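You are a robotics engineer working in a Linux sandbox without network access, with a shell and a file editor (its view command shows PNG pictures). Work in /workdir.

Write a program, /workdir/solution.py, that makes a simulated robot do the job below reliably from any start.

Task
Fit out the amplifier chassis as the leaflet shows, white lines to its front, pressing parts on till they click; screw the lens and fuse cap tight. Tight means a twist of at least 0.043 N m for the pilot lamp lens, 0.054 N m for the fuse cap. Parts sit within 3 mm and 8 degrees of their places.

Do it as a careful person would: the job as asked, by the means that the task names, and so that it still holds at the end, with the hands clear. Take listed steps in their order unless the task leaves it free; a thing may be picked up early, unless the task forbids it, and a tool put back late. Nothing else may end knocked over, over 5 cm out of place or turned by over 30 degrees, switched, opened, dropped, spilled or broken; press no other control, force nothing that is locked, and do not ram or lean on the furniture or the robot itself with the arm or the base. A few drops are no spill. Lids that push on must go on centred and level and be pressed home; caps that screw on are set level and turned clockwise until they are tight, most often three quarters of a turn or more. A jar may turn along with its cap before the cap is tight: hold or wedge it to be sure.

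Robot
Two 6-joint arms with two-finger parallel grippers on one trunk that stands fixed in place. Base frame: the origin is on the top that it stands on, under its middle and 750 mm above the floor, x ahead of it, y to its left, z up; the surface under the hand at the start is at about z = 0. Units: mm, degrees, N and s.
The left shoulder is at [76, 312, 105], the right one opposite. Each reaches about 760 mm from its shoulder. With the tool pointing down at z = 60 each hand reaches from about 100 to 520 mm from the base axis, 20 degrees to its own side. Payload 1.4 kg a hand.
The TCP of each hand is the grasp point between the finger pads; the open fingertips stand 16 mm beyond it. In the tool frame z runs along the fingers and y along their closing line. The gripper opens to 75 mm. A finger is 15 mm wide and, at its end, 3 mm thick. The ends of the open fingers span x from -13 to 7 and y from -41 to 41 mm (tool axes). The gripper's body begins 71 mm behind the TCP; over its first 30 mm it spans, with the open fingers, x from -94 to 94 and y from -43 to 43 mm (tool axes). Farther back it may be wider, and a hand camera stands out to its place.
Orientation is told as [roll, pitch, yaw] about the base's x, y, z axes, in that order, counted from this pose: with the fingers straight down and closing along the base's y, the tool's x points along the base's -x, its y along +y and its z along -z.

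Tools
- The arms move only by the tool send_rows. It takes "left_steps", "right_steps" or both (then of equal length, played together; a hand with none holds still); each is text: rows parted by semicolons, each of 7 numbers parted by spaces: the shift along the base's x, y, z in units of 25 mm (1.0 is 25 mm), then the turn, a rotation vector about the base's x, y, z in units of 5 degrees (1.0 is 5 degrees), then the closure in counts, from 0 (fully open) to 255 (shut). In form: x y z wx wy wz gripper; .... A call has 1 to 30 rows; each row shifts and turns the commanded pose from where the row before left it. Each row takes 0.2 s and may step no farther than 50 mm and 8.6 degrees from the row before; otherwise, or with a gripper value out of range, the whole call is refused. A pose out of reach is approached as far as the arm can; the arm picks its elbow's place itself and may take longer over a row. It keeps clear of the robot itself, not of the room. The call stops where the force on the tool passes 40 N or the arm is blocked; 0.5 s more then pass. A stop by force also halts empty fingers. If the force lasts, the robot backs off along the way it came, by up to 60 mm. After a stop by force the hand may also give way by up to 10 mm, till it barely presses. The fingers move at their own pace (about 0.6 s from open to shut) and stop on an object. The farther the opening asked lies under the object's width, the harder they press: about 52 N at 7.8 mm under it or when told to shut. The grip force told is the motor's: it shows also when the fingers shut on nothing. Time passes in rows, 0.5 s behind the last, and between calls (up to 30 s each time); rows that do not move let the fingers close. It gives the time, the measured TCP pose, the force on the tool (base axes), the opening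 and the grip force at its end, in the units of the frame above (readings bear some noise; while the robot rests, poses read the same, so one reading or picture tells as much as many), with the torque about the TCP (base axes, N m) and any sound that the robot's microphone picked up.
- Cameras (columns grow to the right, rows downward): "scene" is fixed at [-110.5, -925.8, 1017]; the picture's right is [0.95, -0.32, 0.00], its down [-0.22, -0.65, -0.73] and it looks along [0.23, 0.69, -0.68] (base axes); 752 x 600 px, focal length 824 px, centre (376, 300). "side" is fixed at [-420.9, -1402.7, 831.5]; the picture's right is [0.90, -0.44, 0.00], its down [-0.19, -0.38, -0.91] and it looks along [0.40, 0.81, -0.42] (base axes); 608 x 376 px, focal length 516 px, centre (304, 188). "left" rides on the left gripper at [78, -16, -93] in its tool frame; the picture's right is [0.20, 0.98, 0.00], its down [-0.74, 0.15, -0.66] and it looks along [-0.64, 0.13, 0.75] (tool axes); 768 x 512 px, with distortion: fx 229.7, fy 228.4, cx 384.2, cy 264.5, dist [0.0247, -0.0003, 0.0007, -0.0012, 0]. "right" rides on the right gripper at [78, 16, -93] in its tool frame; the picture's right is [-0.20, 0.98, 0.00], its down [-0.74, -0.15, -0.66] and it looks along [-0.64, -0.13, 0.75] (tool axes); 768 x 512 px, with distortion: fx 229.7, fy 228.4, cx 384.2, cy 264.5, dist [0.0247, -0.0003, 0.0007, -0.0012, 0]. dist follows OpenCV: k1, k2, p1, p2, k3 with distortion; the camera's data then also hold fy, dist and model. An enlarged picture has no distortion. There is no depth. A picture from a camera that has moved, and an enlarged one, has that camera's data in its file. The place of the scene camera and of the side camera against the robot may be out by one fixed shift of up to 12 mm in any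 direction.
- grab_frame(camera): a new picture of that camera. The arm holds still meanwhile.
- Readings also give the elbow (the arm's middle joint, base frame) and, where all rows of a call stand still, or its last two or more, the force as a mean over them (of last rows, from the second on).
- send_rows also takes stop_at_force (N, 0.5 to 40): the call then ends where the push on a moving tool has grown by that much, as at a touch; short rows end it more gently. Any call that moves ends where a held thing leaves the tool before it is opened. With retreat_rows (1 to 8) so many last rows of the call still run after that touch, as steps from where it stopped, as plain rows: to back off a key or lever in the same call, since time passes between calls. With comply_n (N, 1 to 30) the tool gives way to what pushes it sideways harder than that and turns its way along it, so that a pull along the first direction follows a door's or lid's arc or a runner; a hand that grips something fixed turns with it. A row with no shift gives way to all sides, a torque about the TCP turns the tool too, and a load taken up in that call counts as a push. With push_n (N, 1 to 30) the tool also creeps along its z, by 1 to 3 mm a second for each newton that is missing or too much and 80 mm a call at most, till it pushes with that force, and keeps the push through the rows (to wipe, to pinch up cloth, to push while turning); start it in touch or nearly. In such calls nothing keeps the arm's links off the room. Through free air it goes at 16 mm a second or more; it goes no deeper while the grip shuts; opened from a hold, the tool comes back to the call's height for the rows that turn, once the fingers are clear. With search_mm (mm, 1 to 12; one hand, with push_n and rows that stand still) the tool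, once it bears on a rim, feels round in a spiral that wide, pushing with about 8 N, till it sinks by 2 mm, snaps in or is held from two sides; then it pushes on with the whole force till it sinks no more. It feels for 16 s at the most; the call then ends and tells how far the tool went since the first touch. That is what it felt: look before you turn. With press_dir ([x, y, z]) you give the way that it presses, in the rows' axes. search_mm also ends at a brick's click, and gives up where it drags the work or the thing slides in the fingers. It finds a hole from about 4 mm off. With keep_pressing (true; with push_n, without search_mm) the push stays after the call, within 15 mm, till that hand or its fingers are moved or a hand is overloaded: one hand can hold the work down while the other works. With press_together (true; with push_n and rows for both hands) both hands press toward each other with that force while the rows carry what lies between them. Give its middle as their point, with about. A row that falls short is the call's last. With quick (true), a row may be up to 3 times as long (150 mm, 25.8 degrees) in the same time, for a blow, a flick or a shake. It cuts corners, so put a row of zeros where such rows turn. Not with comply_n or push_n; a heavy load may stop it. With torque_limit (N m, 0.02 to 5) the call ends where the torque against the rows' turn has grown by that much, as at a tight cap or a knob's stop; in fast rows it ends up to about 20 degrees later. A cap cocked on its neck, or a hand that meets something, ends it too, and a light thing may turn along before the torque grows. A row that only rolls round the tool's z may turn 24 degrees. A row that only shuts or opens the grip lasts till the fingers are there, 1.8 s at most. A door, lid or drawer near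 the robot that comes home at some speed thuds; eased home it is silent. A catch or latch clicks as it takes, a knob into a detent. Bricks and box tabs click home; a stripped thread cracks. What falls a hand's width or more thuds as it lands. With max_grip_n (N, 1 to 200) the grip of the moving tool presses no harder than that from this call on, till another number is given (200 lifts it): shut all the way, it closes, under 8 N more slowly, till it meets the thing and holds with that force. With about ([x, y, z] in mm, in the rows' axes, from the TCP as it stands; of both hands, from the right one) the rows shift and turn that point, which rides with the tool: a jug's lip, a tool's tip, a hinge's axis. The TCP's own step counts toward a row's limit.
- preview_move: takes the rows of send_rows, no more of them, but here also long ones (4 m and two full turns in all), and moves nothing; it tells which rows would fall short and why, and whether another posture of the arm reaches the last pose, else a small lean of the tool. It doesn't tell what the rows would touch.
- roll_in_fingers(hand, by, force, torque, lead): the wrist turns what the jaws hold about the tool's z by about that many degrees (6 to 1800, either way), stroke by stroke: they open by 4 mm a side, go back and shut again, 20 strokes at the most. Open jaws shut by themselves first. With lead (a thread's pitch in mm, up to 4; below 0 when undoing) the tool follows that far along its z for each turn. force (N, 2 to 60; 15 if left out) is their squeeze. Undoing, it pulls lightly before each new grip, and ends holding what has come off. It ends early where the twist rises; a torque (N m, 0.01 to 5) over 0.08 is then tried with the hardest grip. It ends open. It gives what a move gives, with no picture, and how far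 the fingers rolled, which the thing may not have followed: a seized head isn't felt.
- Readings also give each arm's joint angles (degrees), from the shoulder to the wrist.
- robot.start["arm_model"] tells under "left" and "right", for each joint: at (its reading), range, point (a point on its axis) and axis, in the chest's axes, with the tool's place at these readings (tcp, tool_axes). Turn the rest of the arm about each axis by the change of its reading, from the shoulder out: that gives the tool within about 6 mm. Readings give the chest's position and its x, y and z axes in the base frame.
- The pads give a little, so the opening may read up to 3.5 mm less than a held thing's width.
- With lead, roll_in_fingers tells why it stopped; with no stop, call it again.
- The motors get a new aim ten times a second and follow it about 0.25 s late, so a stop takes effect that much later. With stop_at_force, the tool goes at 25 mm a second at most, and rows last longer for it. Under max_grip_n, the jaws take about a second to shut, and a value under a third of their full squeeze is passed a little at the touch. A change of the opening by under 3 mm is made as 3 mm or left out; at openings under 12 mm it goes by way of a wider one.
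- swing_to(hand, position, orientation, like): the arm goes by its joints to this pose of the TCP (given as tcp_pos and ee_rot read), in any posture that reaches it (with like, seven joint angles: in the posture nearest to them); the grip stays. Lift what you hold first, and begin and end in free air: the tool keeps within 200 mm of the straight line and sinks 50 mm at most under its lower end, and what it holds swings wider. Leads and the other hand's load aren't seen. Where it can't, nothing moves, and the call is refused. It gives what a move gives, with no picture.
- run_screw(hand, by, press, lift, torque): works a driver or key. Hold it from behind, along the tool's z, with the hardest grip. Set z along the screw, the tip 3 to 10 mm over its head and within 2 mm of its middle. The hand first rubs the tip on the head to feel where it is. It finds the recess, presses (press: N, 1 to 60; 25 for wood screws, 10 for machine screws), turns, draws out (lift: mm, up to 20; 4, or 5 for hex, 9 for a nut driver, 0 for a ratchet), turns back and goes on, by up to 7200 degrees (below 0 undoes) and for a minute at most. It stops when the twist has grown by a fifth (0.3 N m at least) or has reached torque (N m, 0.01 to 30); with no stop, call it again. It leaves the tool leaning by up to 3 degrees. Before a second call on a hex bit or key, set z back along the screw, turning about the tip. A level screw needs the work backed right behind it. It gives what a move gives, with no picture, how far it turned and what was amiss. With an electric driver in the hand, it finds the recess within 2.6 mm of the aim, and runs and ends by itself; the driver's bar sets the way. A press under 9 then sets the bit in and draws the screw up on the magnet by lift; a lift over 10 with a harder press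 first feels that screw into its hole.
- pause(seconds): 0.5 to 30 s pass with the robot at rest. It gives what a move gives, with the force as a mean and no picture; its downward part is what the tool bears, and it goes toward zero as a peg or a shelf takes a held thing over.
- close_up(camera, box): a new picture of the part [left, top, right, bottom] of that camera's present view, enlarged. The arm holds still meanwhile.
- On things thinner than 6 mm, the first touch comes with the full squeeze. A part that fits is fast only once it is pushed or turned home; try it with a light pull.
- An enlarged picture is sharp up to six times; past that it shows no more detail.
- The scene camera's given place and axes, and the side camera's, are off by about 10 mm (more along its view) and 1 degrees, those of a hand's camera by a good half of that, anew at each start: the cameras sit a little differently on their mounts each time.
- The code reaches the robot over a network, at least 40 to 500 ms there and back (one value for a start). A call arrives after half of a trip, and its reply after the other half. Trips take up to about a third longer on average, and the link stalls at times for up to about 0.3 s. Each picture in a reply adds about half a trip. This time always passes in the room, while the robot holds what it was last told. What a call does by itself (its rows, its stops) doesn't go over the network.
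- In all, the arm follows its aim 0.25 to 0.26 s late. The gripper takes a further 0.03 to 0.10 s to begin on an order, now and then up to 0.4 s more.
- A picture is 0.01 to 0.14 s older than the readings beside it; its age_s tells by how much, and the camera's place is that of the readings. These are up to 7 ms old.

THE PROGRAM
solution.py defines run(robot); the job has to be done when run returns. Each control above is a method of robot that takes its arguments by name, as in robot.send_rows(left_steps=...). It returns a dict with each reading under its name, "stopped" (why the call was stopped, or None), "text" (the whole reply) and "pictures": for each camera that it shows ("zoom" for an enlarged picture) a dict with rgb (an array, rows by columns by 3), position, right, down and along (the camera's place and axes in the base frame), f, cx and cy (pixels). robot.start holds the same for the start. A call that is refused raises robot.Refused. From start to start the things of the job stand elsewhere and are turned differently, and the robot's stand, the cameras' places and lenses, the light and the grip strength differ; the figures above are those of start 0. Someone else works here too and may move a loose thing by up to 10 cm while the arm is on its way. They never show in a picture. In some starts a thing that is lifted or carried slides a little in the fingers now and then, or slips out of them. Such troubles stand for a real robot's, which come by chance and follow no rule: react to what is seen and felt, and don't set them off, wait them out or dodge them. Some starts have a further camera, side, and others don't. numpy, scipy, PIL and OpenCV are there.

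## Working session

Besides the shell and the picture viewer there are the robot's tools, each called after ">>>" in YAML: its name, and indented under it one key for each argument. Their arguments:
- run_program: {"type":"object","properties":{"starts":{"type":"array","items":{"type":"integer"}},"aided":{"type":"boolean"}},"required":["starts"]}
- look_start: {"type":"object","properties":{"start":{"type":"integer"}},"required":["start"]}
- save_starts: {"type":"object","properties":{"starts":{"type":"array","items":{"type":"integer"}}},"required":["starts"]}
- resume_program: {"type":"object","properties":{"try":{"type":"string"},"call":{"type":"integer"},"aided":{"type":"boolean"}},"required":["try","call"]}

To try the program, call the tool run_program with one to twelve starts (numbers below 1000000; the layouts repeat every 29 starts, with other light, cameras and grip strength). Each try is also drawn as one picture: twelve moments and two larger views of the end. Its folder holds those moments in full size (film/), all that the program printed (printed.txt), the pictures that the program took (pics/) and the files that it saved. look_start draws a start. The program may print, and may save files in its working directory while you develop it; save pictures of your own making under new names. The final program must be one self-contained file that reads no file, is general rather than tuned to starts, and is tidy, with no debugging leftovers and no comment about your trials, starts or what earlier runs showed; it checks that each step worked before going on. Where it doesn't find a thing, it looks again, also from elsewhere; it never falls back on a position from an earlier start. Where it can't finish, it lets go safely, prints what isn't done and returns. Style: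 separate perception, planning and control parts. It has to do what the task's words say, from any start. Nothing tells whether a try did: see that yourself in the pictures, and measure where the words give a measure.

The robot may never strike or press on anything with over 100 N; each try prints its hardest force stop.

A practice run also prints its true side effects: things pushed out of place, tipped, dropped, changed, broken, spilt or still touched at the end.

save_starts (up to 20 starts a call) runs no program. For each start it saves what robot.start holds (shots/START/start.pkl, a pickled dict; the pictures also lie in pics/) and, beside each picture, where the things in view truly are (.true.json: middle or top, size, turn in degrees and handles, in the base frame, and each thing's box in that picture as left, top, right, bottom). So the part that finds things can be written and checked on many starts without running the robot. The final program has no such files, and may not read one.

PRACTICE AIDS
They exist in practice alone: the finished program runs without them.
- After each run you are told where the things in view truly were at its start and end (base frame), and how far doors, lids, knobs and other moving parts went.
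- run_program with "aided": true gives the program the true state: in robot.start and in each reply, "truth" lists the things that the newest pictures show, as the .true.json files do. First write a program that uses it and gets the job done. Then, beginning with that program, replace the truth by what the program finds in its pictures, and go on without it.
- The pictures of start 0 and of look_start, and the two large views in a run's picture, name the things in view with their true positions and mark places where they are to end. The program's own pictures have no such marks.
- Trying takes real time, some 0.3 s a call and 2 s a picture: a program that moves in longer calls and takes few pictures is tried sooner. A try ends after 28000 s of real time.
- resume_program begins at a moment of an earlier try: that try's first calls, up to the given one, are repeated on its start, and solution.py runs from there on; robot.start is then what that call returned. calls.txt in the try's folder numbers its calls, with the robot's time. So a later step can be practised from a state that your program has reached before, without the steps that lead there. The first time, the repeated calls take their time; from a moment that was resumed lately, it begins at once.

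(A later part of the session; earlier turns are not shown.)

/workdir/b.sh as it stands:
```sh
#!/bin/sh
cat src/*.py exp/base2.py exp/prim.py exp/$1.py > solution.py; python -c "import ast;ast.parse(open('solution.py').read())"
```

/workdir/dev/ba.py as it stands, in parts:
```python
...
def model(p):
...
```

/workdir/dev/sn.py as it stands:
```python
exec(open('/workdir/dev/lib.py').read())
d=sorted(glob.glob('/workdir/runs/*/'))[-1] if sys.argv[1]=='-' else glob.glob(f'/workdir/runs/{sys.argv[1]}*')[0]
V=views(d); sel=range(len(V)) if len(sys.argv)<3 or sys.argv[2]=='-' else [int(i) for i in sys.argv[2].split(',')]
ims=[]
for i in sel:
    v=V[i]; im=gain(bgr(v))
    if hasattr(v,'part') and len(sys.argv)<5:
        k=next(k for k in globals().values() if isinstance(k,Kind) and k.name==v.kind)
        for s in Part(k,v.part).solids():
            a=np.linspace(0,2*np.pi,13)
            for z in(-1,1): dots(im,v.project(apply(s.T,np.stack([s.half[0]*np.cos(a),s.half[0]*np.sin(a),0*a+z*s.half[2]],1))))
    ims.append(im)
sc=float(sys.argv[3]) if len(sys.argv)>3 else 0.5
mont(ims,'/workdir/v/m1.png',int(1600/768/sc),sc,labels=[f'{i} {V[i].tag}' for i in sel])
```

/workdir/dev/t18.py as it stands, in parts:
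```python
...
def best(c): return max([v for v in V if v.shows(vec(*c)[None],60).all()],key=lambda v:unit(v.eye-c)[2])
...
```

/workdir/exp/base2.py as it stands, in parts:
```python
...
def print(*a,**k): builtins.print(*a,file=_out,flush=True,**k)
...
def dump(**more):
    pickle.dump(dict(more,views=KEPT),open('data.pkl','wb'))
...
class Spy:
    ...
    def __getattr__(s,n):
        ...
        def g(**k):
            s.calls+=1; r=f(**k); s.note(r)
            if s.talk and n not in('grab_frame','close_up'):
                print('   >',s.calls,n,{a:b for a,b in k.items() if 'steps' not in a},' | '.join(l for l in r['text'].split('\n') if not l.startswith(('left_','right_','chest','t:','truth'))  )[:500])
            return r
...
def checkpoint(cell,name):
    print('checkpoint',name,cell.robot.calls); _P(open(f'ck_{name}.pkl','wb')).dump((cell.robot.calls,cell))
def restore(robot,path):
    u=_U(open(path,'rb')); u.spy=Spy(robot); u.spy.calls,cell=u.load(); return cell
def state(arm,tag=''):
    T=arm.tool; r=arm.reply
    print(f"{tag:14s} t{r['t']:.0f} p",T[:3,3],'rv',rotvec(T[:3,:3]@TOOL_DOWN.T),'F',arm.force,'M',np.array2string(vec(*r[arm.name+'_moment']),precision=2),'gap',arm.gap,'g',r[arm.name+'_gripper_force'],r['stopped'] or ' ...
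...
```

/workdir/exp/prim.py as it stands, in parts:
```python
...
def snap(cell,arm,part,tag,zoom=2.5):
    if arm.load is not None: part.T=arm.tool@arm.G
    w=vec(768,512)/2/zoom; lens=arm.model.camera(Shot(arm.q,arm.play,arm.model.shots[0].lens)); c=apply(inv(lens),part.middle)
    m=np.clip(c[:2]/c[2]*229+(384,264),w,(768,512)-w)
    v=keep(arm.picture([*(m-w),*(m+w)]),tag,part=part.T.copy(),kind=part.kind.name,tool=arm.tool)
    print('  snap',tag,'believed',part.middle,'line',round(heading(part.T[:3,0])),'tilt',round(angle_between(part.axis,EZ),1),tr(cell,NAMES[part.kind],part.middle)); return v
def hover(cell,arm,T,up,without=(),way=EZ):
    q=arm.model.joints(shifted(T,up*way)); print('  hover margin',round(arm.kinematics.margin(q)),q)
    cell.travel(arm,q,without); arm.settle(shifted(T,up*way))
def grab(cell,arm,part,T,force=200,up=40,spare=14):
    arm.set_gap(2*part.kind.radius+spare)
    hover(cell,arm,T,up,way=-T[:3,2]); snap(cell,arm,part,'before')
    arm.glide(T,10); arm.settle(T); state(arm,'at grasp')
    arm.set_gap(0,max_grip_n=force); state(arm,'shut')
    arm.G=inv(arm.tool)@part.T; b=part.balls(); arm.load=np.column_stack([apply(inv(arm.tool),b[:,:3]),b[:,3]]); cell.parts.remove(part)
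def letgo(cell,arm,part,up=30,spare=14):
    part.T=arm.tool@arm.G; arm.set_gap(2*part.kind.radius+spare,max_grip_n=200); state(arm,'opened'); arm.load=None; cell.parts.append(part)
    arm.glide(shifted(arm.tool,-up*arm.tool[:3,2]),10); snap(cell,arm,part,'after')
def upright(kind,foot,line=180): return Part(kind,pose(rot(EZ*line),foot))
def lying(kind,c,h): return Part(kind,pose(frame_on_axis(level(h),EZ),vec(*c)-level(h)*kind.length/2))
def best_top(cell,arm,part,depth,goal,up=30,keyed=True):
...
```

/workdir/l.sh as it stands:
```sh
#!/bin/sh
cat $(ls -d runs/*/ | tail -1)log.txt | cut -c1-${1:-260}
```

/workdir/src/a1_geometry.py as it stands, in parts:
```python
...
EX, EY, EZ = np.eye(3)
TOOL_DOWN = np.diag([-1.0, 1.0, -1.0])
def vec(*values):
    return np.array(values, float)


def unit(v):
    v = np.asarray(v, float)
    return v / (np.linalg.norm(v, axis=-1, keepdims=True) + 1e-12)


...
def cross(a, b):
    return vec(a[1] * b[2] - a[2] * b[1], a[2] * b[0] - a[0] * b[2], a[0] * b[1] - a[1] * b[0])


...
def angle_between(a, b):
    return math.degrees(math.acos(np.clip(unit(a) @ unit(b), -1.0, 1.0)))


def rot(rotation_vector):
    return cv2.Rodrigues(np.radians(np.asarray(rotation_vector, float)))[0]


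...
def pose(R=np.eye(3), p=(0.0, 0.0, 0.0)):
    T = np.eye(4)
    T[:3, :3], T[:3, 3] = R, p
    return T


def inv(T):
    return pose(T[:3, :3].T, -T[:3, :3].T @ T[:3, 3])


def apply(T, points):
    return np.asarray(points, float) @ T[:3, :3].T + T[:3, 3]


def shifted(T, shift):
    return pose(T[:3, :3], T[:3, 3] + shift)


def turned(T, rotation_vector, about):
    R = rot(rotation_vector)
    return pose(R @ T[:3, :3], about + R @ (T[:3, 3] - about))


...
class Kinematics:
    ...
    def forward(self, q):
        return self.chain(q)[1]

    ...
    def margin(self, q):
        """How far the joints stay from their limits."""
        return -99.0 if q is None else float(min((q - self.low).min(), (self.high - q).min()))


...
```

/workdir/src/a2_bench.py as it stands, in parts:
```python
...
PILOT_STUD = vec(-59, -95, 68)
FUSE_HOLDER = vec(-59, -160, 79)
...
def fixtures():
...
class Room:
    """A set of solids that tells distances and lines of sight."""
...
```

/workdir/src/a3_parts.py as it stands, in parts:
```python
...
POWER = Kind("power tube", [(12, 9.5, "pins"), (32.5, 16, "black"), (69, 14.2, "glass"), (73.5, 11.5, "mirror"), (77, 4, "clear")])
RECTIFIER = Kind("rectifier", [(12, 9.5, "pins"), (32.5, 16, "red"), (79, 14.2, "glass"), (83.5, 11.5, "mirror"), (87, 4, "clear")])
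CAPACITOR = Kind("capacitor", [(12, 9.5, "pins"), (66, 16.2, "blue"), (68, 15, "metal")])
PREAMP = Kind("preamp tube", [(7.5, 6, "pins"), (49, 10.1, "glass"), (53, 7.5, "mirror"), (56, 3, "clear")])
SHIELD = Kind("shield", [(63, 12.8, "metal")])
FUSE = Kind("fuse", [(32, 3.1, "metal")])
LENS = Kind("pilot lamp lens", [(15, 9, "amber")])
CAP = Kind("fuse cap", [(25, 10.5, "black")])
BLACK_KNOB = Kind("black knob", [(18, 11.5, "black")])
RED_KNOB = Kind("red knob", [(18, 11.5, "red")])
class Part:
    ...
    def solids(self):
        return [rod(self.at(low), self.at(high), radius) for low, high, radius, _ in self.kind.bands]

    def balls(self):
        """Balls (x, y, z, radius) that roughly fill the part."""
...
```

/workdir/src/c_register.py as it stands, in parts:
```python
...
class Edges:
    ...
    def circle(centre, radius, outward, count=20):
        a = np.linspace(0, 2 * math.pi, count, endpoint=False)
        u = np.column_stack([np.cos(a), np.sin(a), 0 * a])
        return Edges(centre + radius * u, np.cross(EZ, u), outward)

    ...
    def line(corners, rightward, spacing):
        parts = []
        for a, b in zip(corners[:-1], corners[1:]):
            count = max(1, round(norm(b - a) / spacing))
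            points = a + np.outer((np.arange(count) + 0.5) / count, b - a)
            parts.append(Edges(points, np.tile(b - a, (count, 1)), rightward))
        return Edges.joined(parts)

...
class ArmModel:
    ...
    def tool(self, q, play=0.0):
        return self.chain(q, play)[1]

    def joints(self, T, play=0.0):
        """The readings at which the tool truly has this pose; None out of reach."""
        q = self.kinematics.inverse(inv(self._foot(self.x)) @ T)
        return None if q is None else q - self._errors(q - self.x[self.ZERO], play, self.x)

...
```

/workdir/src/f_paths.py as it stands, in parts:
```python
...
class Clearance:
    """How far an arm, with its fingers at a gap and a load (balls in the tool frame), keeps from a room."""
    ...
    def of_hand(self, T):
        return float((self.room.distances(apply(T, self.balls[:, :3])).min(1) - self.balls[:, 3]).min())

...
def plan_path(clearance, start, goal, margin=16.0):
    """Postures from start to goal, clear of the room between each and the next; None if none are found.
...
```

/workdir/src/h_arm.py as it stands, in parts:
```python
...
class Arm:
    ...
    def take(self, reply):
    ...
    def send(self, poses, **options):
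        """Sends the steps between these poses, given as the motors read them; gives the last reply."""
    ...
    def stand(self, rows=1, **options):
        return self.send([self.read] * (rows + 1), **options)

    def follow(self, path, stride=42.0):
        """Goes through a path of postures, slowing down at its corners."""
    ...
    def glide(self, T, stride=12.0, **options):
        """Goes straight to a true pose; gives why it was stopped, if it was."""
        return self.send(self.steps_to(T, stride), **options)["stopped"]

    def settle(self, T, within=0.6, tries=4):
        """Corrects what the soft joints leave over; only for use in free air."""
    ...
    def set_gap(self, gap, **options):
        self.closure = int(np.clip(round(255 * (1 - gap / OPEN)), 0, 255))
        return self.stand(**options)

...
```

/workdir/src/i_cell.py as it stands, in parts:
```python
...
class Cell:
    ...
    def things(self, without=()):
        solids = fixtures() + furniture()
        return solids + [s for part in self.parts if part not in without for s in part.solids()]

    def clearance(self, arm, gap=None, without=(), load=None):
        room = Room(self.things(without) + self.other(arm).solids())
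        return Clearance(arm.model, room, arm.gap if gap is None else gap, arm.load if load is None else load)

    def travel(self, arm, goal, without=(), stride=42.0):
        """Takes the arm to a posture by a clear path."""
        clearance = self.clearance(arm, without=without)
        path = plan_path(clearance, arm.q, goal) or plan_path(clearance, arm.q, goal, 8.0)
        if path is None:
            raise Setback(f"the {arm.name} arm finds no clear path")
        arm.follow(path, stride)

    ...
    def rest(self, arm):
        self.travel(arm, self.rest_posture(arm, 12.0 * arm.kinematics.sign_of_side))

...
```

View /workdir/v/m1.png

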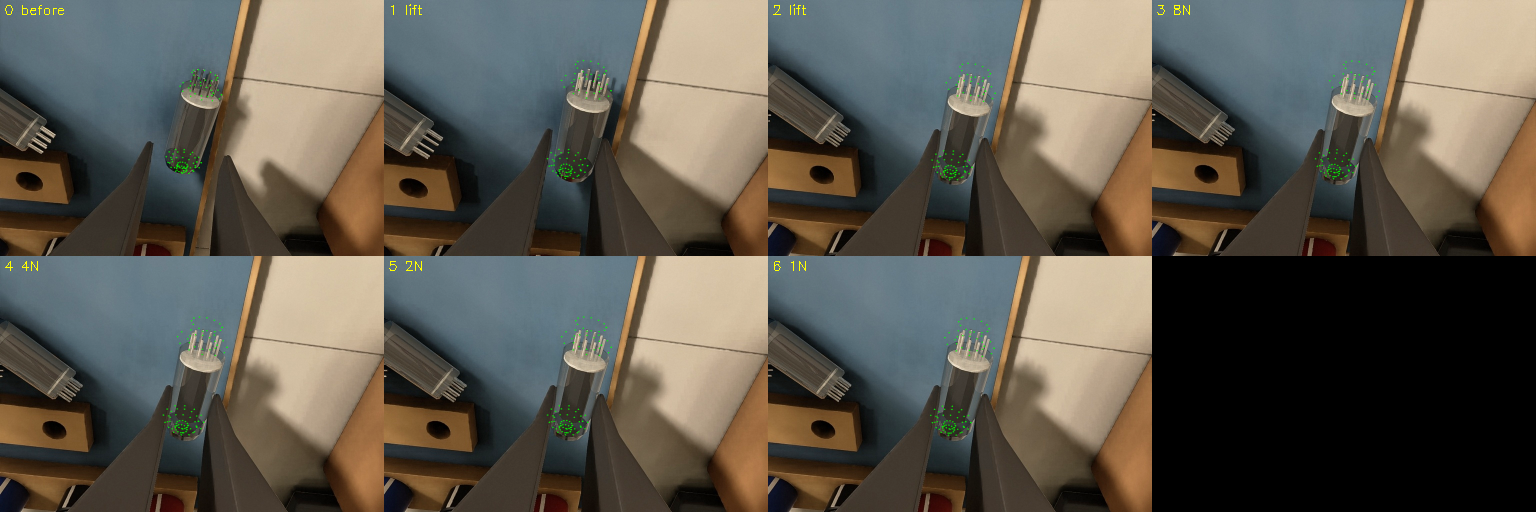

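```bash
cd /workdir && cat >> exp/prim.py <<'E'
def side_pose(arm,part,h,tilt=0,flip=False,deep=7.5):
    a=part.axis*(1 if flip else -1)   # tool x
    z=unit(-EZ-a*(a@-EZ)); R=np.column_stack([a,cross(z,a),z]); R=rot(cross(part.axis,EZ)*-tilt)@R
    return pose(R,part.at(h)-R@vec(-3,0,deep))
def best_side(cell,arm,part,h,deep=7.5,flips=(False,True)):
    c=cell.clearance(arm,2*part.kind.radius+14,[part]); best=None
    for flip in flips:
        for tilt in range(-25,26,5):
            T=side_pose(arm,part,h,tilt,flip,deep); T[2,3]+=max(0,1-Clearance(arm.model,Room(fixtures()[:2]),30).of_hand(T))
            cl=min(Clearance(arm.model,Room(cell.things([part])[2:]),2*part.kind.radius+14).of_hand(T),8); m=min(arm.kinematics.margin(arm.model.joints(T)),8)
            s=min(cl,m)-abs(tilt)/50
            if best is None or s>best[0]: best=(s,flip,tilt,T)
    print('side',best[:3]); return best[3]
E
cat > exp/e7.py <<'E'
def run(robot):
    cell=restore(robot,'/workdir/runs/013_start12/ck_cal.pkl'); cell.cy=200; arm=cell.left
    P=[upright(POWER,(71.8,251,12.5),-210),upright(CAPACITOR,(71.8,309,12.5),-200),upright(POWER,(71.8,367,12.5),-155),upright(RECTIFIER,(71.8,425,12.5),-165)]
    part=lying(PREAMP,(-36.3,442,19.1),-5); cell.parts=P+[part]
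    try:
        T=best_side(cell,arm,part,38,flips=(False,))
        grab(cell,arm,part,T,force=8,up=30)
        arm.glide(shifted(T,60*EZ),5); state(arm,'lift 60'); snap(cell,arm,part,'lift')
        checkpoint(cell,'held')
        pivot=apply(inv(arm.tool),part.at(38)); a=arm.tool[:3,:3].T@-part.axis; ang=math.degrees(math.atan2(a[0],a[2])); print('pivot',pivot,'angle',ang)
        # wall: the chassis's left end (y=200), part sticks out toward -y; tool x = -y
        R0=np.column_stack([-EY,cross(-EZ,-EY),-EZ]); d=26; edge=vec(-95,200,59); edge=vec(-20,200,59)
        def at(hang,inhand):   # hang: angle of the part from straight down toward the wall
            R=rot(EX*(inhand-hang))@R0; down=rot(EX*-hang)@-EZ; side=rot(EX*-hang)@-EY
            return pose(R,edge-10.1*side-d*down-R@pivot)
        T=at(45,ang); print('tilt',angle_between(T[:3,2],-EZ))
        for hang,inh in((45,ang),(0,ang-45),(0,0)): print(hang,inh,arm.model.joints(at(hang,inh)),cell.clearance(arm).of_hand(at(hang,inh)))
    except Exception: print(traceback.format_exc()); builtins.print('EXC')
    dump()
E
./b.sh e7
```

```text
(no output)
```

>>> resume_program:
  try: "013_start12"
  call: 44
  aided: true

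```text
start 12: the program ran to its end; ended at 83 s after 15 calls; force stops 0; side effects: amp preamp2 is still touched; picture: runs/016_start12/film.png
truly, at the start (base frame, mm): mains fuse middle [217.0, 447.0, 25.0], turned -90.0 degrees; power tube middle [331.0, 567.0, 51.0], turned -65.0 degrees; power tube middle [331.0, 451.0, 51.0], turned -120.0 degrees; rectifier tube middle [331.0, 625.0, 56.0], turned -75.0 degrees; filter capacitor middle [331.0, 509.0, 46.0], turned -110.0 degrees; preamp tube middle [226.0, 545.0, 19.0], turned -34.0 degrees; preamp tube middle [238.0, 499.0, 19.0], turned -171.0 degrees; preamp tube middle [223.0, 642.0, 19.0], turned -95.0 degrees; tube shield middle [339.0, -135.0, 41.0], turned -90.0 degrees; tube shield middle [339.0, -187.0, 41.0], turned -90.0 degrees; tube shield middle [219.0, -268.0, 20.0], turned -8.0 degrees; fuse cap middle [210.0, -222.0, 22.0], turned 25.0 degrees; amplifier knob middle [292.0, -33.0, 18.0], turned 35.0 degrees; amplifier knob middle [239.0, -101.0, 18.0], turned -29.0 degrees; amplifier knob middle [276.0, -143.0, 18.0], turned -80.0 degrees; amplifier knob middle [232.0, -152.0, 18.0], turned -149.0 degrees
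truly, at the end (base frame, mm): mains fuse middle [217.0, 447.0, 25.0], turned -90.0 degrees; power tube middle [331.0, 567.0, 51.0], turned -65.0 degrees; power tube middle [331.0, 451.0, 51.0], turned -120.0 degrees; rectifier tube middle [331.0, 625.0, 56.0], turned -75.0 degrees; filter capacitor middle [331.0, 509.0, 46.0], turned -110.0 degrees; preamp tube middle [224.0, 547.0, 19.0], turned 142.0 degrees; preamp tube middle [235.0, 498.0, 19.0], turned -172.0 degrees; preamp tube middle [223.0, 641.0, 67.0], turned -96.0 degrees; tube shield middle [339.0, -135.0, 41.0], turned -90.0 degrees; tube shield middle [339.0, -187.0, 41.0], turned -90.0 degrees; tube shield middle [219.0, -268.0, 20.0], turned -8.0 degrees; fuse cap middle [210.0, -222.0, 22.0], turned 25.0 degrees; pilot lamp lens middle [339.0, -84.0, 17.0], turned -90.0 degrees; amplifier knob middle [292.0, -33.0, 18.0], turned 35.0 degrees; amplifier knob middle [276.0, -143.0, 18.0], turned -80.0 degrees; amplifier knob middle [232.0, -152.0, 18.0], turned -149.0 degrees
```

```bash
cd /workdir && ./l.sh
```

```text
side (7.8, False, -10)
  hover margin 25 [62.  25.  88.2 62.9  8.6 66.3]
  snap before believed [-36.3 442.   19.1] line 0 tilt 90.0 true [-36.3 442.   19. ] yaw -95.0 tilt 90
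at grasp       t78 p [-30.9 441.5  28.2] rv [-0.4 -9.9 -4.9] F [-1.1 -1.2  3.4] M [ 0.06 -0.02  0.05] gap 33.8 g 0.0 
shut           t80 p [-31.2 442.3  28.3] rv [ -0.2 -10.1  -4.8] F [-0.2  0.1  3.4] M [-0.04  0.08 -0.01] gap 19.4 g 10.8 
lift 60        t83 p [-30.1 440.8  76.8] rv [ -1.  -10.2  -5.2] F [-0.1 -0.1  0.1] M [ 0.01  0.   -0.02] gap 19.4 g 10.2 
  snap lift believed [-35.2 440.4  67.6] line 92 tilt 89.9 true [-36.3 441.   67. ] yaw -96.0 tilt 90
checkpoint held 59
pivot [-3.3 -0.8  9.9] angle 100.13792312302665
tilt 55.13792312310648
45 100.13792312302665 [  1.8 -17.3 139.9  56.2 -55.1 -87.6] -19.070487471204927
0 55.13792312302665 [ -3.1 -16.1 135.6  66.3 -54.8 -96. ] -12.51348529207165
0 0 [ 39.6  -7.2 118.5  69.3  -0.2 -50.9] 17.272409098798413
```

```bash
cd /workdir && cat > exp/e8.py <<'E'
def run(robot):
    cell=restore(robot,'/workdir/runs/016_start12/ck_held.pkl'); cell.cy=200; L,R=cell.left,cell.right
    part=Part(PREAMP,L.tool@L.G)
    try:
        site=vec(165-259.3,-200,125); zL=unit(vec(0,-1,-1)); H=pose(np.column_stack([EX,cross(zL,EX),zL]),site)
        print(L.model.joints(H)); cell.travel(L,L.model.joints(H)); L.settle(H); state(L,'holder'); snap(cell,L,part,'at site')
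        a=-L.G[:3,2]; ang=math.degrees(math.atan2(a[0],a[2])); pivot=apply(L.G,(0,0,38))*(1,0,1); print(ang,pivot)
        H=L.tool; side=1 if H[:3,1]@vec(0,1,-1)>0 else -1
        def pusher(angle,off=0,back=0):
            along=rot(EY*angle)@EZ; out=rot(EY*angle)@EX; z=EY*side
            Rm=np.column_stack([-out,cross(z,-out),z])
            return H@pose(Rm,pivot+26*along+(10.1+7+off)*out+(7-16-back)*z)
        for an in (ang,45,0): print(R.model.joints(pusher(an)))
        R.set_gap(0,max_grip_n=10)
        pre=pusher(ang,5,45); c=Clearance(R.model,Room(cell.things()+L.solids()[:4]),0)
        R.follow(plan_path(c,R.q,R.model.joints(pre))); R.settle(pre); state(R,'pre')
        def look(tag):
            part.T=L.tool@L.G; snap(cell,R,part,'R '+tag,2); snap(cell,L,part,'L '+tag)
        look('pre'); R.glide(pusher(ang,5),8); R.settle(pusher(ang,5)); look('in')
        G0=L.G.copy()
        for a0,a1 in((ang,70),(70,35),(35,0)):
            poses=[R.read]+[R.kinematics.forward(R.model.joints(pusher(a),R.play)) for a in np.linspace(a0,a1,8)]
            R.send(poses); L.take(R.reply); state(R,f'push {a1}'); state(L,'  holder')
            L.G=turned(G0,EY*(a1-ang),pivot); look(f'{a1}')
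        R.glide(pusher(0,8),4); R.glide(pusher(0,8,50),10); L.take(R.reply); look('done')
        L.set_gap(0,max_grip_n=200); state(L,'tight'); look('tight')
        b=part.balls(); L.load=np.column_stack([apply(inv(L.tool),b[:,:3]),b[:,3]])
        checkpoint(cell,'pivoted')
    except Exception: print(traceback.format_exc()); builtins.print('EXC')
    dump()
E
./b.sh e8
```

```text
(no output)
```

>>> resume_program:
  try: "016_start12"
  call: 59
  aided: true

```text
start 12: the program ran to its end; ended at 123 s after 35 calls; force stops 0; side effects: amp preamp2 is still touched; picture: runs/017_start12/film.png
truly, at the start (base frame, mm): mains fuse middle [217.0, 447.0, 25.0], turned -90.0 degrees; power tube middle [331.0, 567.0, 51.0], turned -65.0 degrees; power tube middle [331.0, 451.0, 51.0], turned -120.0 degrees; rectifier tube middle [331.0, 625.0, 56.0], turned -75.0 degrees; filter capacitor middle [331.0, 509.0, 46.0], turned -110.0 degrees; preamp tube middle [226.0, 545.0, 19.0], turned -34.0 degrees; preamp tube middle [238.0, 499.0, 19.0], turned -171.0 degrees; preamp tube middle [223.0, 642.0, 19.0], turned -95.0 degrees; tube shield middle [339.0, -135.0, 41.0], turned -90.0 degrees; tube shield middle [339.0, -187.0, 41.0], turned -90.0 degrees; tube shield middle [219.0, -268.0, 20.0], turned -8.0 degrees; fuse cap middle [210.0, -222.0, 22.0], turned 25.0 degrees; amplifier knob middle [292.0, -33.0, 18.0], turned 35.0 degrees; amplifier knob middle [239.0, -101.0, 18.0], turned -29.0 degrees; amplifier knob middle [276.0, -143.0, 18.0], turned -80.0 degrees; amplifier knob middle [232.0, -152.0, 18.0], turned -149.0 degrees
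truly, at the end (base frame, mm): mains fuse middle [217.0, 447.0, 25.0], turned -90.0 degrees; power tube middle [331.0, 567.0, 51.0], turned -65.0 degrees; power tube middle [331.0, 451.0, 51.0], turned -120.0 degrees; rectifier tube middle [331.0, 625.0, 56.0], turned -75.0 degrees; filter capacitor middle [331.0, 509.0, 46.0], turned -110.0 degrees; preamp tube middle [224.0, 547.0, 19.0], turned 142.0 degrees; preamp tube middle [235.0, 498.0, 19.0], turned -172.0 degrees; preamp tube middle [167.0, -15.0, 108.0], turned 31.0 degrees; tube shield middle [339.0, -135.0, 41.0], turned -90.0 degrees; tube shield middle [339.0, -187.0, 41.0], turned -90.0 degrees; tube shield middle [219.0, -268.0, 20.0], turned -8.0 degrees; fuse cap middle [210.0, -222.0, 22.0], turned 25.0 degrees; pilot lamp lens middle [339.0, -84.0, 17.0], turned -90.0 degrees; amplifier knob middle [292.0, -33.0, 18.0], turned 35.0 degrees; amplifier knob middle [239.0, -101.0, 18.0], turned -29.0 degrees; amplifier knob middle [276.0, -143.0, 18.0], turned -80.0 degrees
```

```bash
cd /workdir && ./l.sh | grep -v "snap R"; python dev/sn.py -
```

```text
[-69.6 -29.1 141.6  23.4  16.  103.4]
holder         t95 p [ -94.1 -199.6  124.3] rv [   0.  -69. -166.] F [ 0.6 -1.1  0.6] M [0.03 0.02 0.01] gap 19.4 g 10.9 
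  snap at site believed [ -87.5 -204.8  118. ] line 104 tilt 97.2 true [ -86.3 -204.   119. ] yaw 102.0 tilt 97
100.13792312302665 [-3.3 -0.   9.9]
[ 63.7 -16.7 123.4  28.8 -16.3 -27.3]
[ 51.1 -14.4 127.7  26.7 -24.2  17.2]
[ 45.4 -18.3 138.3  22.5 -27.6  56.9]
pre            t106 p [ -75.6 -225.5  174.3] rv [ 32.7 -39.2  94.6] F [0.  0.8 0.3] M [-0.03  0.01  0.02] gap 0.0 g 0.0 
  snap L pre believed [ -87.5 -204.8  118. ] line 104 tilt 97.2 true [ -85.3 -205.   119. ] yaw 102.0 tilt 97
  snap L in believed [ -87.5 -204.8  118. ] line 104 tilt 97.2 true [ -90.3 -200.   112. ] yaw 101.0 tilt 96
push 70        t113 p [ -76.  -201.1  133.9] rv [ 43.3 -27.3  68.1] F [-0.2  1.   2.2] M [ 0.02 -0.03 -0.03] gap 0.0 g 0.2 
  holder       t113 p [ -97.4 -196.6  119.6] rv [  -1.6  -67.4 -166.6] F [-0.1 -0.2 -0.8] M [ 0.03  0.07 -0.02] gap 19.4 g 10.5 
  snap L 70 believed [ -91.4 -205.3  109.3] line 61 tilt 74.9 true [ -90.3 -202.   113. ] yaw 100.0 tilt 96
push 35        t116 p [ -68.  -217.5  119.2] rv [ 46.4 -12.3  33.9] F [-0.1  2.2  2.3] M [0.03 0.02 0.03] gap 0.0 g 0.0 
  holder       t116 p [ -96.6 -197.4  119.9] rv [  -1.9  -67.8 -166.5] F [-0.3 -2.6 -1.9] M [ 0.03  0.07 -0.05] gap 19.8 g 9.2 
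  snap L 35 believed [ -94.4 -209.5  106.4] line 25 tilt 53.5 true [ -91.3 -209.   108. ] yaw 56.0 tilt 69
push 0         t118 p [ -75.1 -238.2   95.2] rv [42.7  1.5 -0.2] F [1.1 1.  0.8] M [-0.01 -0.02  0.01] gap 0.0 g 0.5 
  holder       t118 p [ -99.9 -198.5  119.5] rv [  2.7  67.7 166.4] F [-0.9 -1.  -0.8] M [ 0.01  0.04 -0.03] gap 19.8 g 8.3 
  snap L 0 believed [-103.8 -211.8  104.7] line -1 tilt 44.5 true [ -98.3 -214.   104. ] yaw 30.0 tilt 52
  snap L done believed [ -98.8 -213.9  108.4] line 0 tilt 45.3 true [ -93.3 -216.   107. ] yaw 30.0 tilt 53
tight          t122 p [ -94.1 -199.8  124. ] rv [  -0.5  -69.1 -166. ] F [ 0.  -0.5 -0. ] M [-0.02  0.01 -0.01] gap 19.1 g 49.4 
  snap L tight believed [ -97.5 -213.5  109.4] line 0 tilt 45.4 true [ -92.3 -215.   108. ] yaw 31.0 tilt 53
checkpoint pivoted 94
```

View /workdir/v/m1.png

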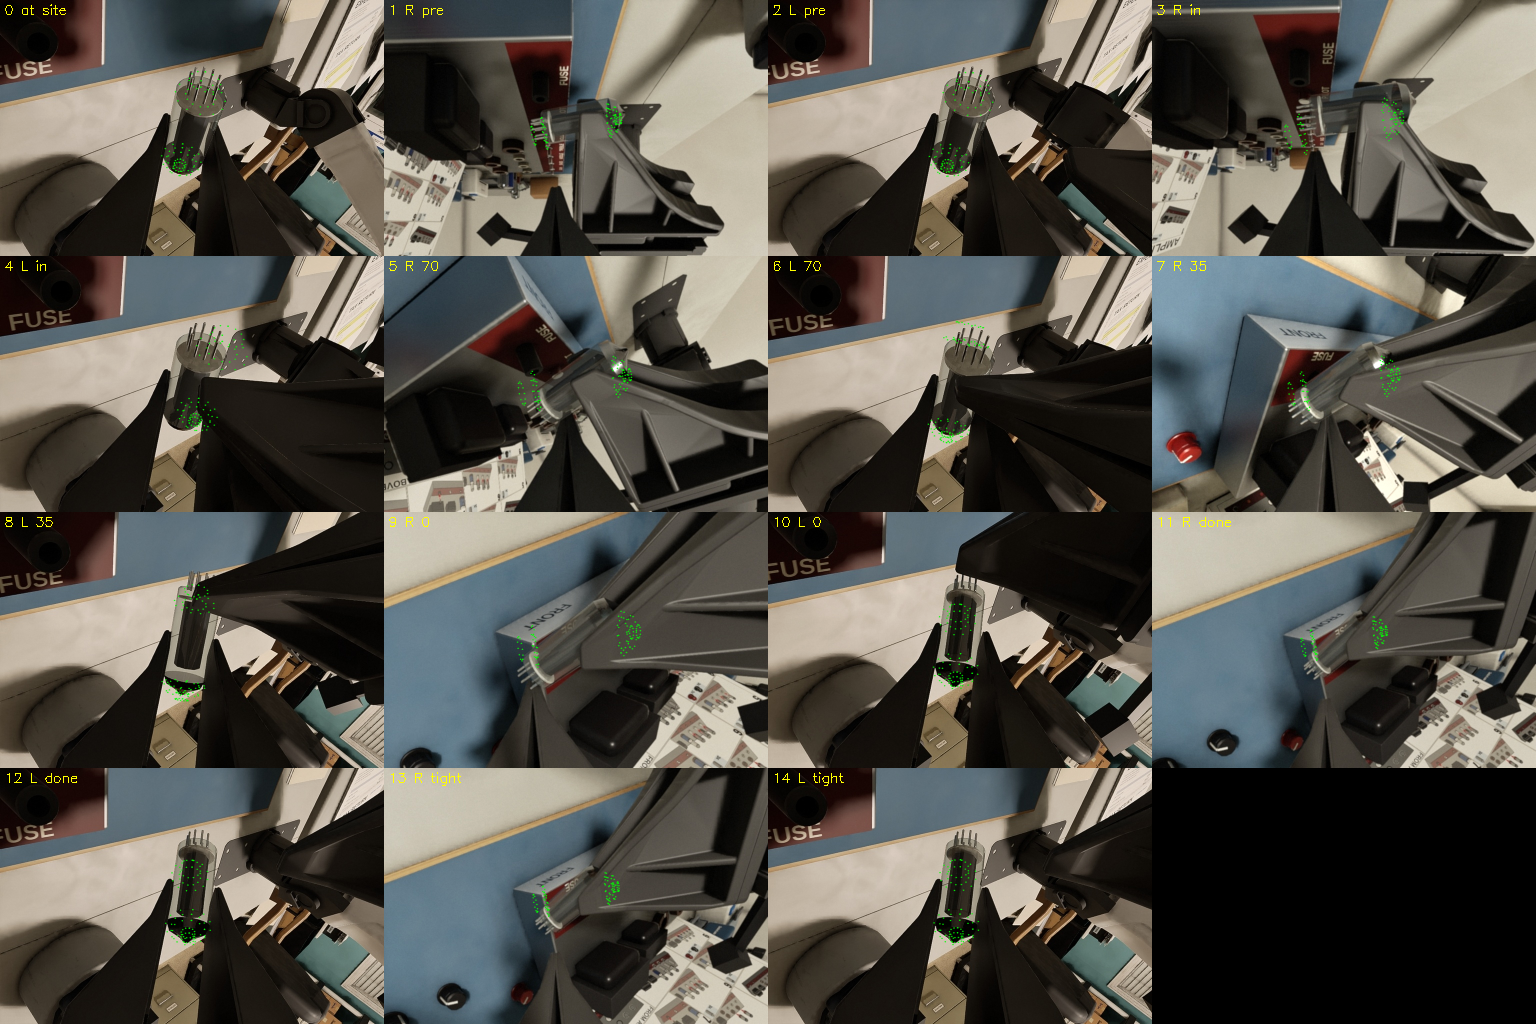

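```bash
cd /workdir
cat > exp/e9.py <<'E'
def carry(cell,arm,part,goal,depth,keyed=True,force=200,lift=25,over=16):
    T,G=best_top(cell,arm,part,depth,goal,depth+22,keyed)
    grab(cell,arm,part,T,force,up=depth+22); arm.glide(shifted(T,lift*EZ),8)
    hover(cell,arm,G,over); snap(cell,arm,part,'over',4); return G
def press(cell,arm,part,goal,**k):
    cell.robot.talk=True; arm.stand(5,**k); cell.robot.talk=False
    print('      foot',(arm.tool@arm.G)[:3,3]-goal[:3,3],'F',arm.force,'t',arm.reply['t']); snap(cell,arm,part,'pressed',4)
def run(robot):
    cell=restore(robot,'/workdir/runs/013_start12/ck_cal.pkl'); cell.cy=200; L,R=cell.left,cell.right
    P=[upright(POWER,(71.8,251,12.5),-210),upright(CAPACITOR,(71.8,309,12.5),-200),upright(POWER,(71.8,367,12.5),-155),upright(RECTIFIER,(71.8,425,12.5),-165)]
    fuse=upright(FUSE,(-42.3,247,9)); lens=upright(LENS,(79.7,-284,9.3)); cap=upright(CAP,(-49.3,-422,9.3)); knob=upright(RED_KNOB,(32.7,-233,9),-55)
    sh=[upright(SHIELD,(79.7,-335,9.3)),upright(SHIELD,(79.7,-387,9.3)),lying(SHIELD,(-40,-468,20),-98)]
    cell.parts=P+[fuse,lens,cap,knob]+sh+[upright(BLACK_KNOB,(x,y,9)) for x,y in((-20,-301),(17,-343),(-27,-352))]
    try:
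        print('== fuse'); goal=pose(p=FUSE_HOLDER); G=carry(cell,L,fuse,goal,-4,False,over=3,lift=20)
        press(cell,L,fuse,goal,push_n=8,search_mm=3); letgo(cell,L,fuse); cell.rest(L); checkpoint(cell,'fuse')
        for part,seat,depth in((lens,PILOT_STUD,-6),(cap,FUSE_HOLDER,0)):
            print('==',part.kind.name); goal=pose(p=seat); G=carry(cell,R,part,goal,depth,False,force=20,over=8)
            press(cell,R,part,goal,push_n=5,search_mm=3); checkpoint(cell,part.kind.name[:4]+'_on')
            cell.robot.talk=True
            for i in range(3):
                R.take(cell.robot.roll_in_fingers(hand='right',by=360,force=10,torque=0.07,lead=1.0)); state(R,'rolled'); snap(cell,R,part,'rolled',4)
            cell.robot.talk=False
            letgo(cell,R,part)
        cell.rest(R)
    except Exception: print(traceback.format_exc()); builtins.print('EXC')
    dump()
E
sed -i "s/if not l.startswith(('left_','right_','chest','t:','truth'))/if not l.startswith(('left_','right_','chest','t:','truth','left joints','right joints'))/" exp/base2.py
sed -i "s/; print('  hover margin',round(arm.kinematics.margin(q)),q)//" exp/prim.py; ./b.sh e9
```

```text
(no output)
```

>>> resume_program:
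  try: "013_start12"
  call: 44
  aided: true

```text
start 12: the program ran to its end; ended at 294 s after 82 calls; force stops 0; side effects: none; picture: runs/018_start12/film.png
truly, at the start (base frame, mm): mains fuse middle [217.0, 447.0, 25.0], turned -90.0 degrees; power tube middle [331.0, 567.0, 51.0], turned -65.0 degrees; power tube middle [331.0, 451.0, 51.0], turned -120.0 degrees; rectifier tube middle [331.0, 625.0, 56.0], turned -75.0 degrees; filter capacitor middle [331.0, 509.0, 46.0], turned -110.0 degrees; preamp tube middle [226.0, 545.0, 19.0], turned -34.0 degrees; preamp tube middle [238.0, 499.0, 19.0], turned -171.0 degrees; preamp tube middle [223.0, 642.0, 19.0], turned -95.0 degrees; tube shield middle [339.0, -135.0, 41.0], turned -90.0 degrees; tube shield middle [339.0, -187.0, 41.0], turned -90.0 degrees; tube shield middle [219.0, -268.0, 20.0], turned -8.0 degrees; fuse cap middle [210.0, -222.0, 22.0], turned 25.0 degrees; amplifier knob middle [292.0, -33.0, 18.0], turned 35.0 degrees; amplifier knob middle [239.0, -101.0, 18.0], turned -29.0 degrees; amplifier knob middle [276.0, -143.0, 18.0], turned -80.0 degrees; amplifier knob middle [232.0, -152.0, 18.0], turned -149.0 degrees
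truly, at the end (base frame, mm): mains fuse middle [157.0, 7.0, 12.0], turned 110.0 degrees; power tube middle [331.0, 567.0, 51.0], turned -65.0 degrees; power tube middle [331.0, 451.0, 51.0], turned -120.0 degrees; rectifier tube middle [331.0, 625.0, 56.0], turned -75.0 degrees; filter capacitor middle [331.0, 509.0, 46.0], turned -110.0 degrees; preamp tube middle [224.0, 547.0, 19.0], turned 142.0 degrees; preamp tube middle [235.0, 498.0, 19.0], turned -172.0 degrees; tube shield middle [339.0, -135.0, 41.0], turned -90.0 degrees; tube shield middle [339.0, -187.0, 41.0], turned -90.0 degrees; tube shield middle [219.0, -269.0, 20.0], turned -8.0 degrees; fuse cap middle [153.0, 31.0, 19.0], turned -96.0 degrees; pilot lamp lens middle [191.0, 77.0, 67.0], turned 91.0 degrees; amplifier knob middle [292.0, -33.0, 18.0], turned 35.0 degrees; amplifier knob middle [239.0, -101.0, 18.0], turned -28.0 degrees; amplifier knob middle [276.0, -143.0, 18.0], turned -80.0 degrees; amplifier knob middle [232.0, -152.0, 18.0], turned -149.0 degrees
```

```bash
cd /workdir && ./l.sh 400; python dev/sn.py - - 0.4
```

```text
== fuse
best margin 10.05141360620793
  snap before believed [-42.3 247.   25. ] line 180 tilt 0.0 true [-42.3 247.   25. ] yaw -90.0 tilt 0
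at grasp       t78 p [-41.9 247.1  45.3] rv [  0.1  -0.  130. ] F [ 0.2 -0.3  0.5] M [ 0.02  0.   -0.03] gap 20.2 g 0.1 
shut           t79 p [-42.4 246.8  44.8] rv [ -0.2   0.4 130.1] F [-0.2 -0.6  0.3] M [0.03 0.03 0.03] gap 5.0 g 50.9 
  snap over believed [ -57.9 -160.6   97.6] line 100 tilt 0.1 true [ -57.3 -159.    96. ] yaw -170.0 tilt 0
   > 64 send_rows {'push_n': 8, 'search_mm': 3} the left tool went since the first touch: [-0.5, -0.1, 0.0]
      foot [ 1.3 -2.2  0.8] F [-0.1  1.5  8.5] t 107.4
  snap pressed believed [ -58.1 -161.3   95.8] line 99 tilt 3.5 true [ -57.3 -160.    95. ] yaw -169.0 tilt 3
opened         t108 p [ -61.4 -153.    99.2] rv [ 0.1  0.7 49.4] F [-0.5  0.1  1.3] M [-0.01  0.02 -0.01] gap 20.2 g 0.1 
  snap after believed [ -58.1 -161.3   95.8] line 99 tilt 3.5 true [ -77.3 -163.    62. ] yaw 45.0 tilt 90
checkpoint fuse 69
== pilot lamp lens
best margin 7.383134807114217
  snap before believed [  79.7 -284.    16.8] line 180 tilt 0.0 true [  79.7 -284.    17. ] yaw -90.0 tilt 0
at grasp       t128 p [  80.  -283.1   30.8] rv [ -0.1  -0.2 150.1] F [-0.2  0.5  0.4] M [-0.01  0.   -0.03] gap 32.0 g 0.0 
shut           t130 p [  79.2 -283.9   30.5] rv [  0.1   0.  150. ] F [ 0.1  0.1 -0.1] M [-0.03  0.01  0.01] gap 18.0 g 18.3 
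  snap over believed [-58.2 -94.7  83.6] line -140 tilt 0.1 true [-58.3 -93.   83. ] yaw -51.0 tilt 0
   > 86 send_rows {'push_n': 5, 'search_mm': 3} the right tool went since the first touch: [-0.3, 0.0, 0.0]
      foot [-1.8  1.7 -1.1] F [-0.2 -0.3  5.4] t 156.9
  snap pressed believed [-61.2 -93.8  74.4] line -139 tilt 4.6 true [-58.3 -92.   76. ] yaw -52.0 tilt 2
checkpoint pilo_on 87
   > 88 roll_in_fingers {'hand': 'right', 'by': 360, 'force': 10, 'torque': 0.07, 'lead': 1.0} fingers rolled: 210.0 | strokes: 2 | stopped: the grip shut on nothing
rolled         t188 p [-71.3 -93.7  77.1] rv [ -0.   -1.8 160.6] F [-0.3 -0.5  0.9] M [ 0.02  0.02 -0.01] gap 0.0 g 30.5 the grip shut on nothing
  snap rolled believed [-70.7 -93.3  63.4] line -169 tilt 1.3 true [ -62.3 -136.    67. ] yaw 75.0 tilt 0
   > 90 roll_in_fingers {'hand': 'right', 'by': 360, 'force': 10, 'torque': 0.07, 'lead': 1.0} fingers rolled: 0.0 | strokes: 0 | stopped: the jaws are shut, and hold nothing
rolled         t190 p [-71.3 -93.7  77.1] rv [ -0.   -1.8 160.6] F [-0.2 -0.4  0.8] M [-0.01  0.    0.01] gap 0.0 g 30.5 the jaws are shut, and hold nothing
  snap rolled believed [-70.7 -93.3  63.4] line -169 tilt 1.3 true [ -62.3 -136.    67. ] yaw 75.0 tilt 0
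   > 92 roll_in_fingers {'hand': 'right', 'by': 360, 'force': 10, 'torque': 0.07, 'lead': 1.0} fingers rolled: 0.0 | strokes: 0 | stopped: the jaws are shut, and hold nothing
rolled         t192 p [-71.2 -93.7  77.1] rv [ -0.   -1.8 160.6] F [-0.2 -0.4  0.7] M [ 0.    0.01 -0.02] gap 0.0 g 30.3 the jaws are shut, and hold nothing
  snap rolled believed [-70.6 -93.3  63.4] line -169 tilt 1.3 true [ -62.3 -136.    67. ] yaw 75.0 tilt 0
opened         t194 p [-71.2 -91.7  77.4] rv [ -0.2  -2.4 160.6] F [-0.1 -1.2  0. ] M [0.   0.05 0.04] gap 32.0 g 0.1 
  snap after believed [-70.6 -93.3  63.4] line -169 tilt 1.3 true [ -62.3 -136.    67. ] yaw 75.0 tilt 0
== fuse cap
best margin 11.087185127212933
  snap before believed [ -49.3 -422.    21.8] line 180 tilt 0.0 true [ -49.3 -422.    22. ] yaw 25.0 tilt 0
at grasp       t207 p [ -50.8 -422.1   33.9] rv [ -0.1   0.3 100. ] F [ 0.1  1.  -0.4] M [-0.01  0.01  0.  ] gap 34.9 g 0.0 
shut           t209 p [ -50.3 -421.2   34. ] rv [  0.   -0.1 100.1] F [-0.  0.  0.] M [ 0.    0.02 -0.02] gap 20.2 g 19.3 
  snap over believed [ -57.4 -158.2   98.9] line -100 tilt 0.2 true [ -56.3 -157.    99. ] yaw 104.0 tilt 1
   > 115 send_rows {'push_n': 5, 'search_mm': 3} the right tool went since the first touch: [-0.3, 0.1, 0.1]
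      foot [-0.   3.  -0.2] F [-0.3 -0.4  5.5] t 234.1
  snap pressed believed [ -59.7 -157.5   91.2] line -101 tilt 3.7 true [ -56.3 -157.    92. ] yaw 103.0 tilt 3
checkpoint fuse_on 116
   > 117 roll_in_fingers {'hand': 'right', 'by': 360, 'force': 10, 'torque': 0.07, 'lead': 1.0} fingers rolled: 210.0 | strokes: 2 | stopped: the grip shut on nothing
rolled         t266 p [ -66.6 -158.6   85.8] rv [  0.2  -1.8 151.5] F [0.1 1.3 0.4] M [-0.12  0.07  0.01] gap 12.6 g 10.9 the grip shut on nothing
  snap rolled believed [ -65.3 -158.1   73.6] line -129 tilt 1.2 true [-106.3 -169.    19. ] yaw -96.0 tilt 89
   > 119 roll_in_fingers {'hand': 'right', 'by': 360, 'force': 10, 'torque': 0.07, 'lead': 1.0} fingers rolled: 1.0 | strokes: 1 | stopped: the grip shut on nothing
rolled         t282 p [ -70.5 -156.1   81.6] rv [  1.   -1.9 145.3] F [0.2 0.9 0.5] M [0.02 0.01 0.02] gap 0.0 g 1.4 the grip shut on nothing
  snap rolled believed [ -69.3 -155.6   69.4] line -135 tilt 1.5 true [-106.3 -169.    19. ] yaw -96.0 tilt 89
   > 121 roll_in_fingers {'hand': 'right', 'by': 360, 'force': 10, 'torque': 0.07, 'lead': 1.0} fingers rolled: 0.0 | strokes: 0 | stopped: the jaws are shut, and hold nothing
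rolled         t284 p [ -70.5 -156.1   81.5] rv [  1.   -1.9 145.3] F [-0.   0.6  0.3] M [0.   0.01 0.01] gap 0.0 g 1.0 the jaws are shut, and hold nothing
  snap rolled believed [ -69.3 -155.7   69.3] line -135 tilt 1.5 true [-106.3 -169.    19. ] yaw -96.0 tilt 89
opened         t285 p [ -70.6 -156.5   81.5] rv [  1.   -1.7 145.3] F [-0.2 -0.5  0.2] M [0.01 0.02 0.  ] gap 34.9 g 0.0 
  snap after believed [ -69.3 -155.7   69.3] line -135 tilt 1.5 true [-106.3 -169.    19. ] yaw -96.0 tilt 89
```

View /workdir/v/m1.png

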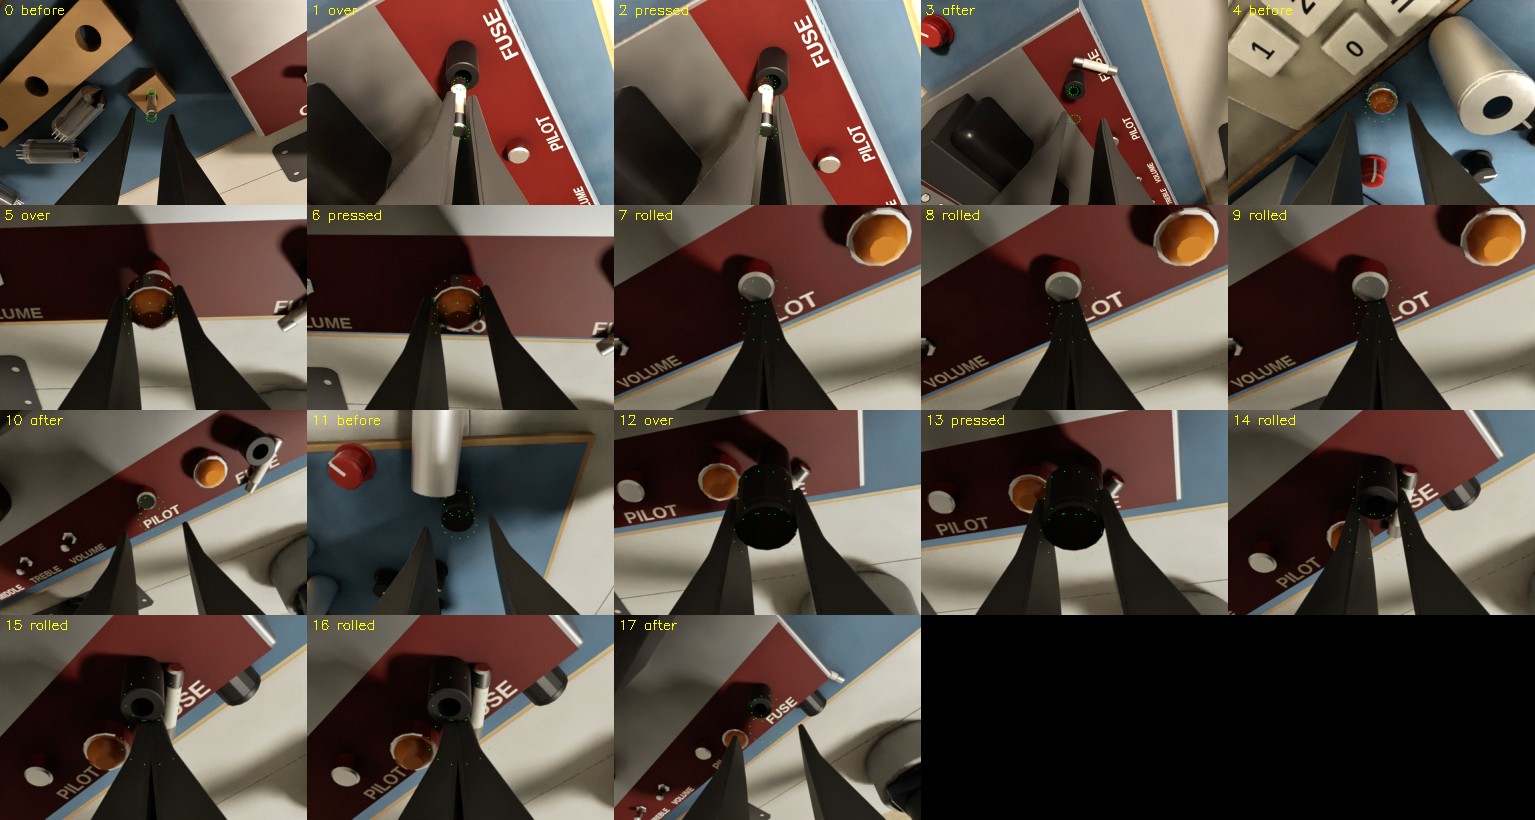

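```bash
cd /workdir
cat > exp/e10.py <<'E'
def run(robot):
    cell=restore(robot,'/workdir/runs/013_start12/ck_cal.pkl'); cell.cy=200; L,R=cell.left,cell.right; out=[]
    for arm,T in((L,pose(TOOL_DOWN,(-30,100,125))),(R,pose(rot(EZ*150)@TOOL_DOWN,(-59,-160,115)))):
        cell.travel(arm,arm.model.joints(T)); q0=arm.q.copy(); c=np.zeros(6); K=arm.kinematics; rec=[]
        steps=[0.15]*12+[-0.15]*24+[0.15]*24+[-0.6]*6+[0.6]*6
        for s in steps:
            arm.send([K.forward(q0+c),K.forward(q0+c+s)]); c=c+s; rec.append((c[0],*(arm.q-q0)))
        arm.stand(5); rec.append((c[0],*(arm.q-q0)))
        out.append(np.array(rec)); print(q0); cell.rest(arm)
    dump(out=out)
E
./b.sh e10; cat > dev/plot.py <<'E'
import numpy as np,cv2
def plot(series,w=400,h=300,title='',lim=None):
    im=np.full((h,w,3),255,np.uint8); P=np.concatenate(series); lo,hi=(P.min(0),P.max(0)) if lim is None else map(np.array,lim); sp=np.maximum(hi-lo,1e-6)
    f=lambda p:np.round([20+(p[0]-lo[0])/sp[0]*(w-30),h-20-(p[1]-lo[1])/sp[1]*(h-40)]).astype(int)
    cv2.line(im,tuple(f((lo[0],0))),tuple(f((hi[0],0))),(200,200,200)); cv2.line(im,tuple(f((0,lo[1]))),tuple(f((0,hi[1]))),(200,200,200))
    for s,c in zip(series,[(200,0,0),(0,0,200),(0,150,0),(150,0,150),(0,150,200),(0,0,0)]*9):
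        pts=np.array([f(p) for p in s]); cv2.polylines(im,[pts.astype(np.int32)],False,c,1,cv2.LINE_AA)
        for p in pts: cv2.circle(im,tuple(p),2,c,-1)
    cv2.putText(im,f'{title} x{lo[0]:.2f}..{hi[0]:.2f} y{lo[1]:.2f}..{hi[1]:.2f}',(4,12),0,0.4,(0,0,0)); return im
E
```

```text
(no output)
```

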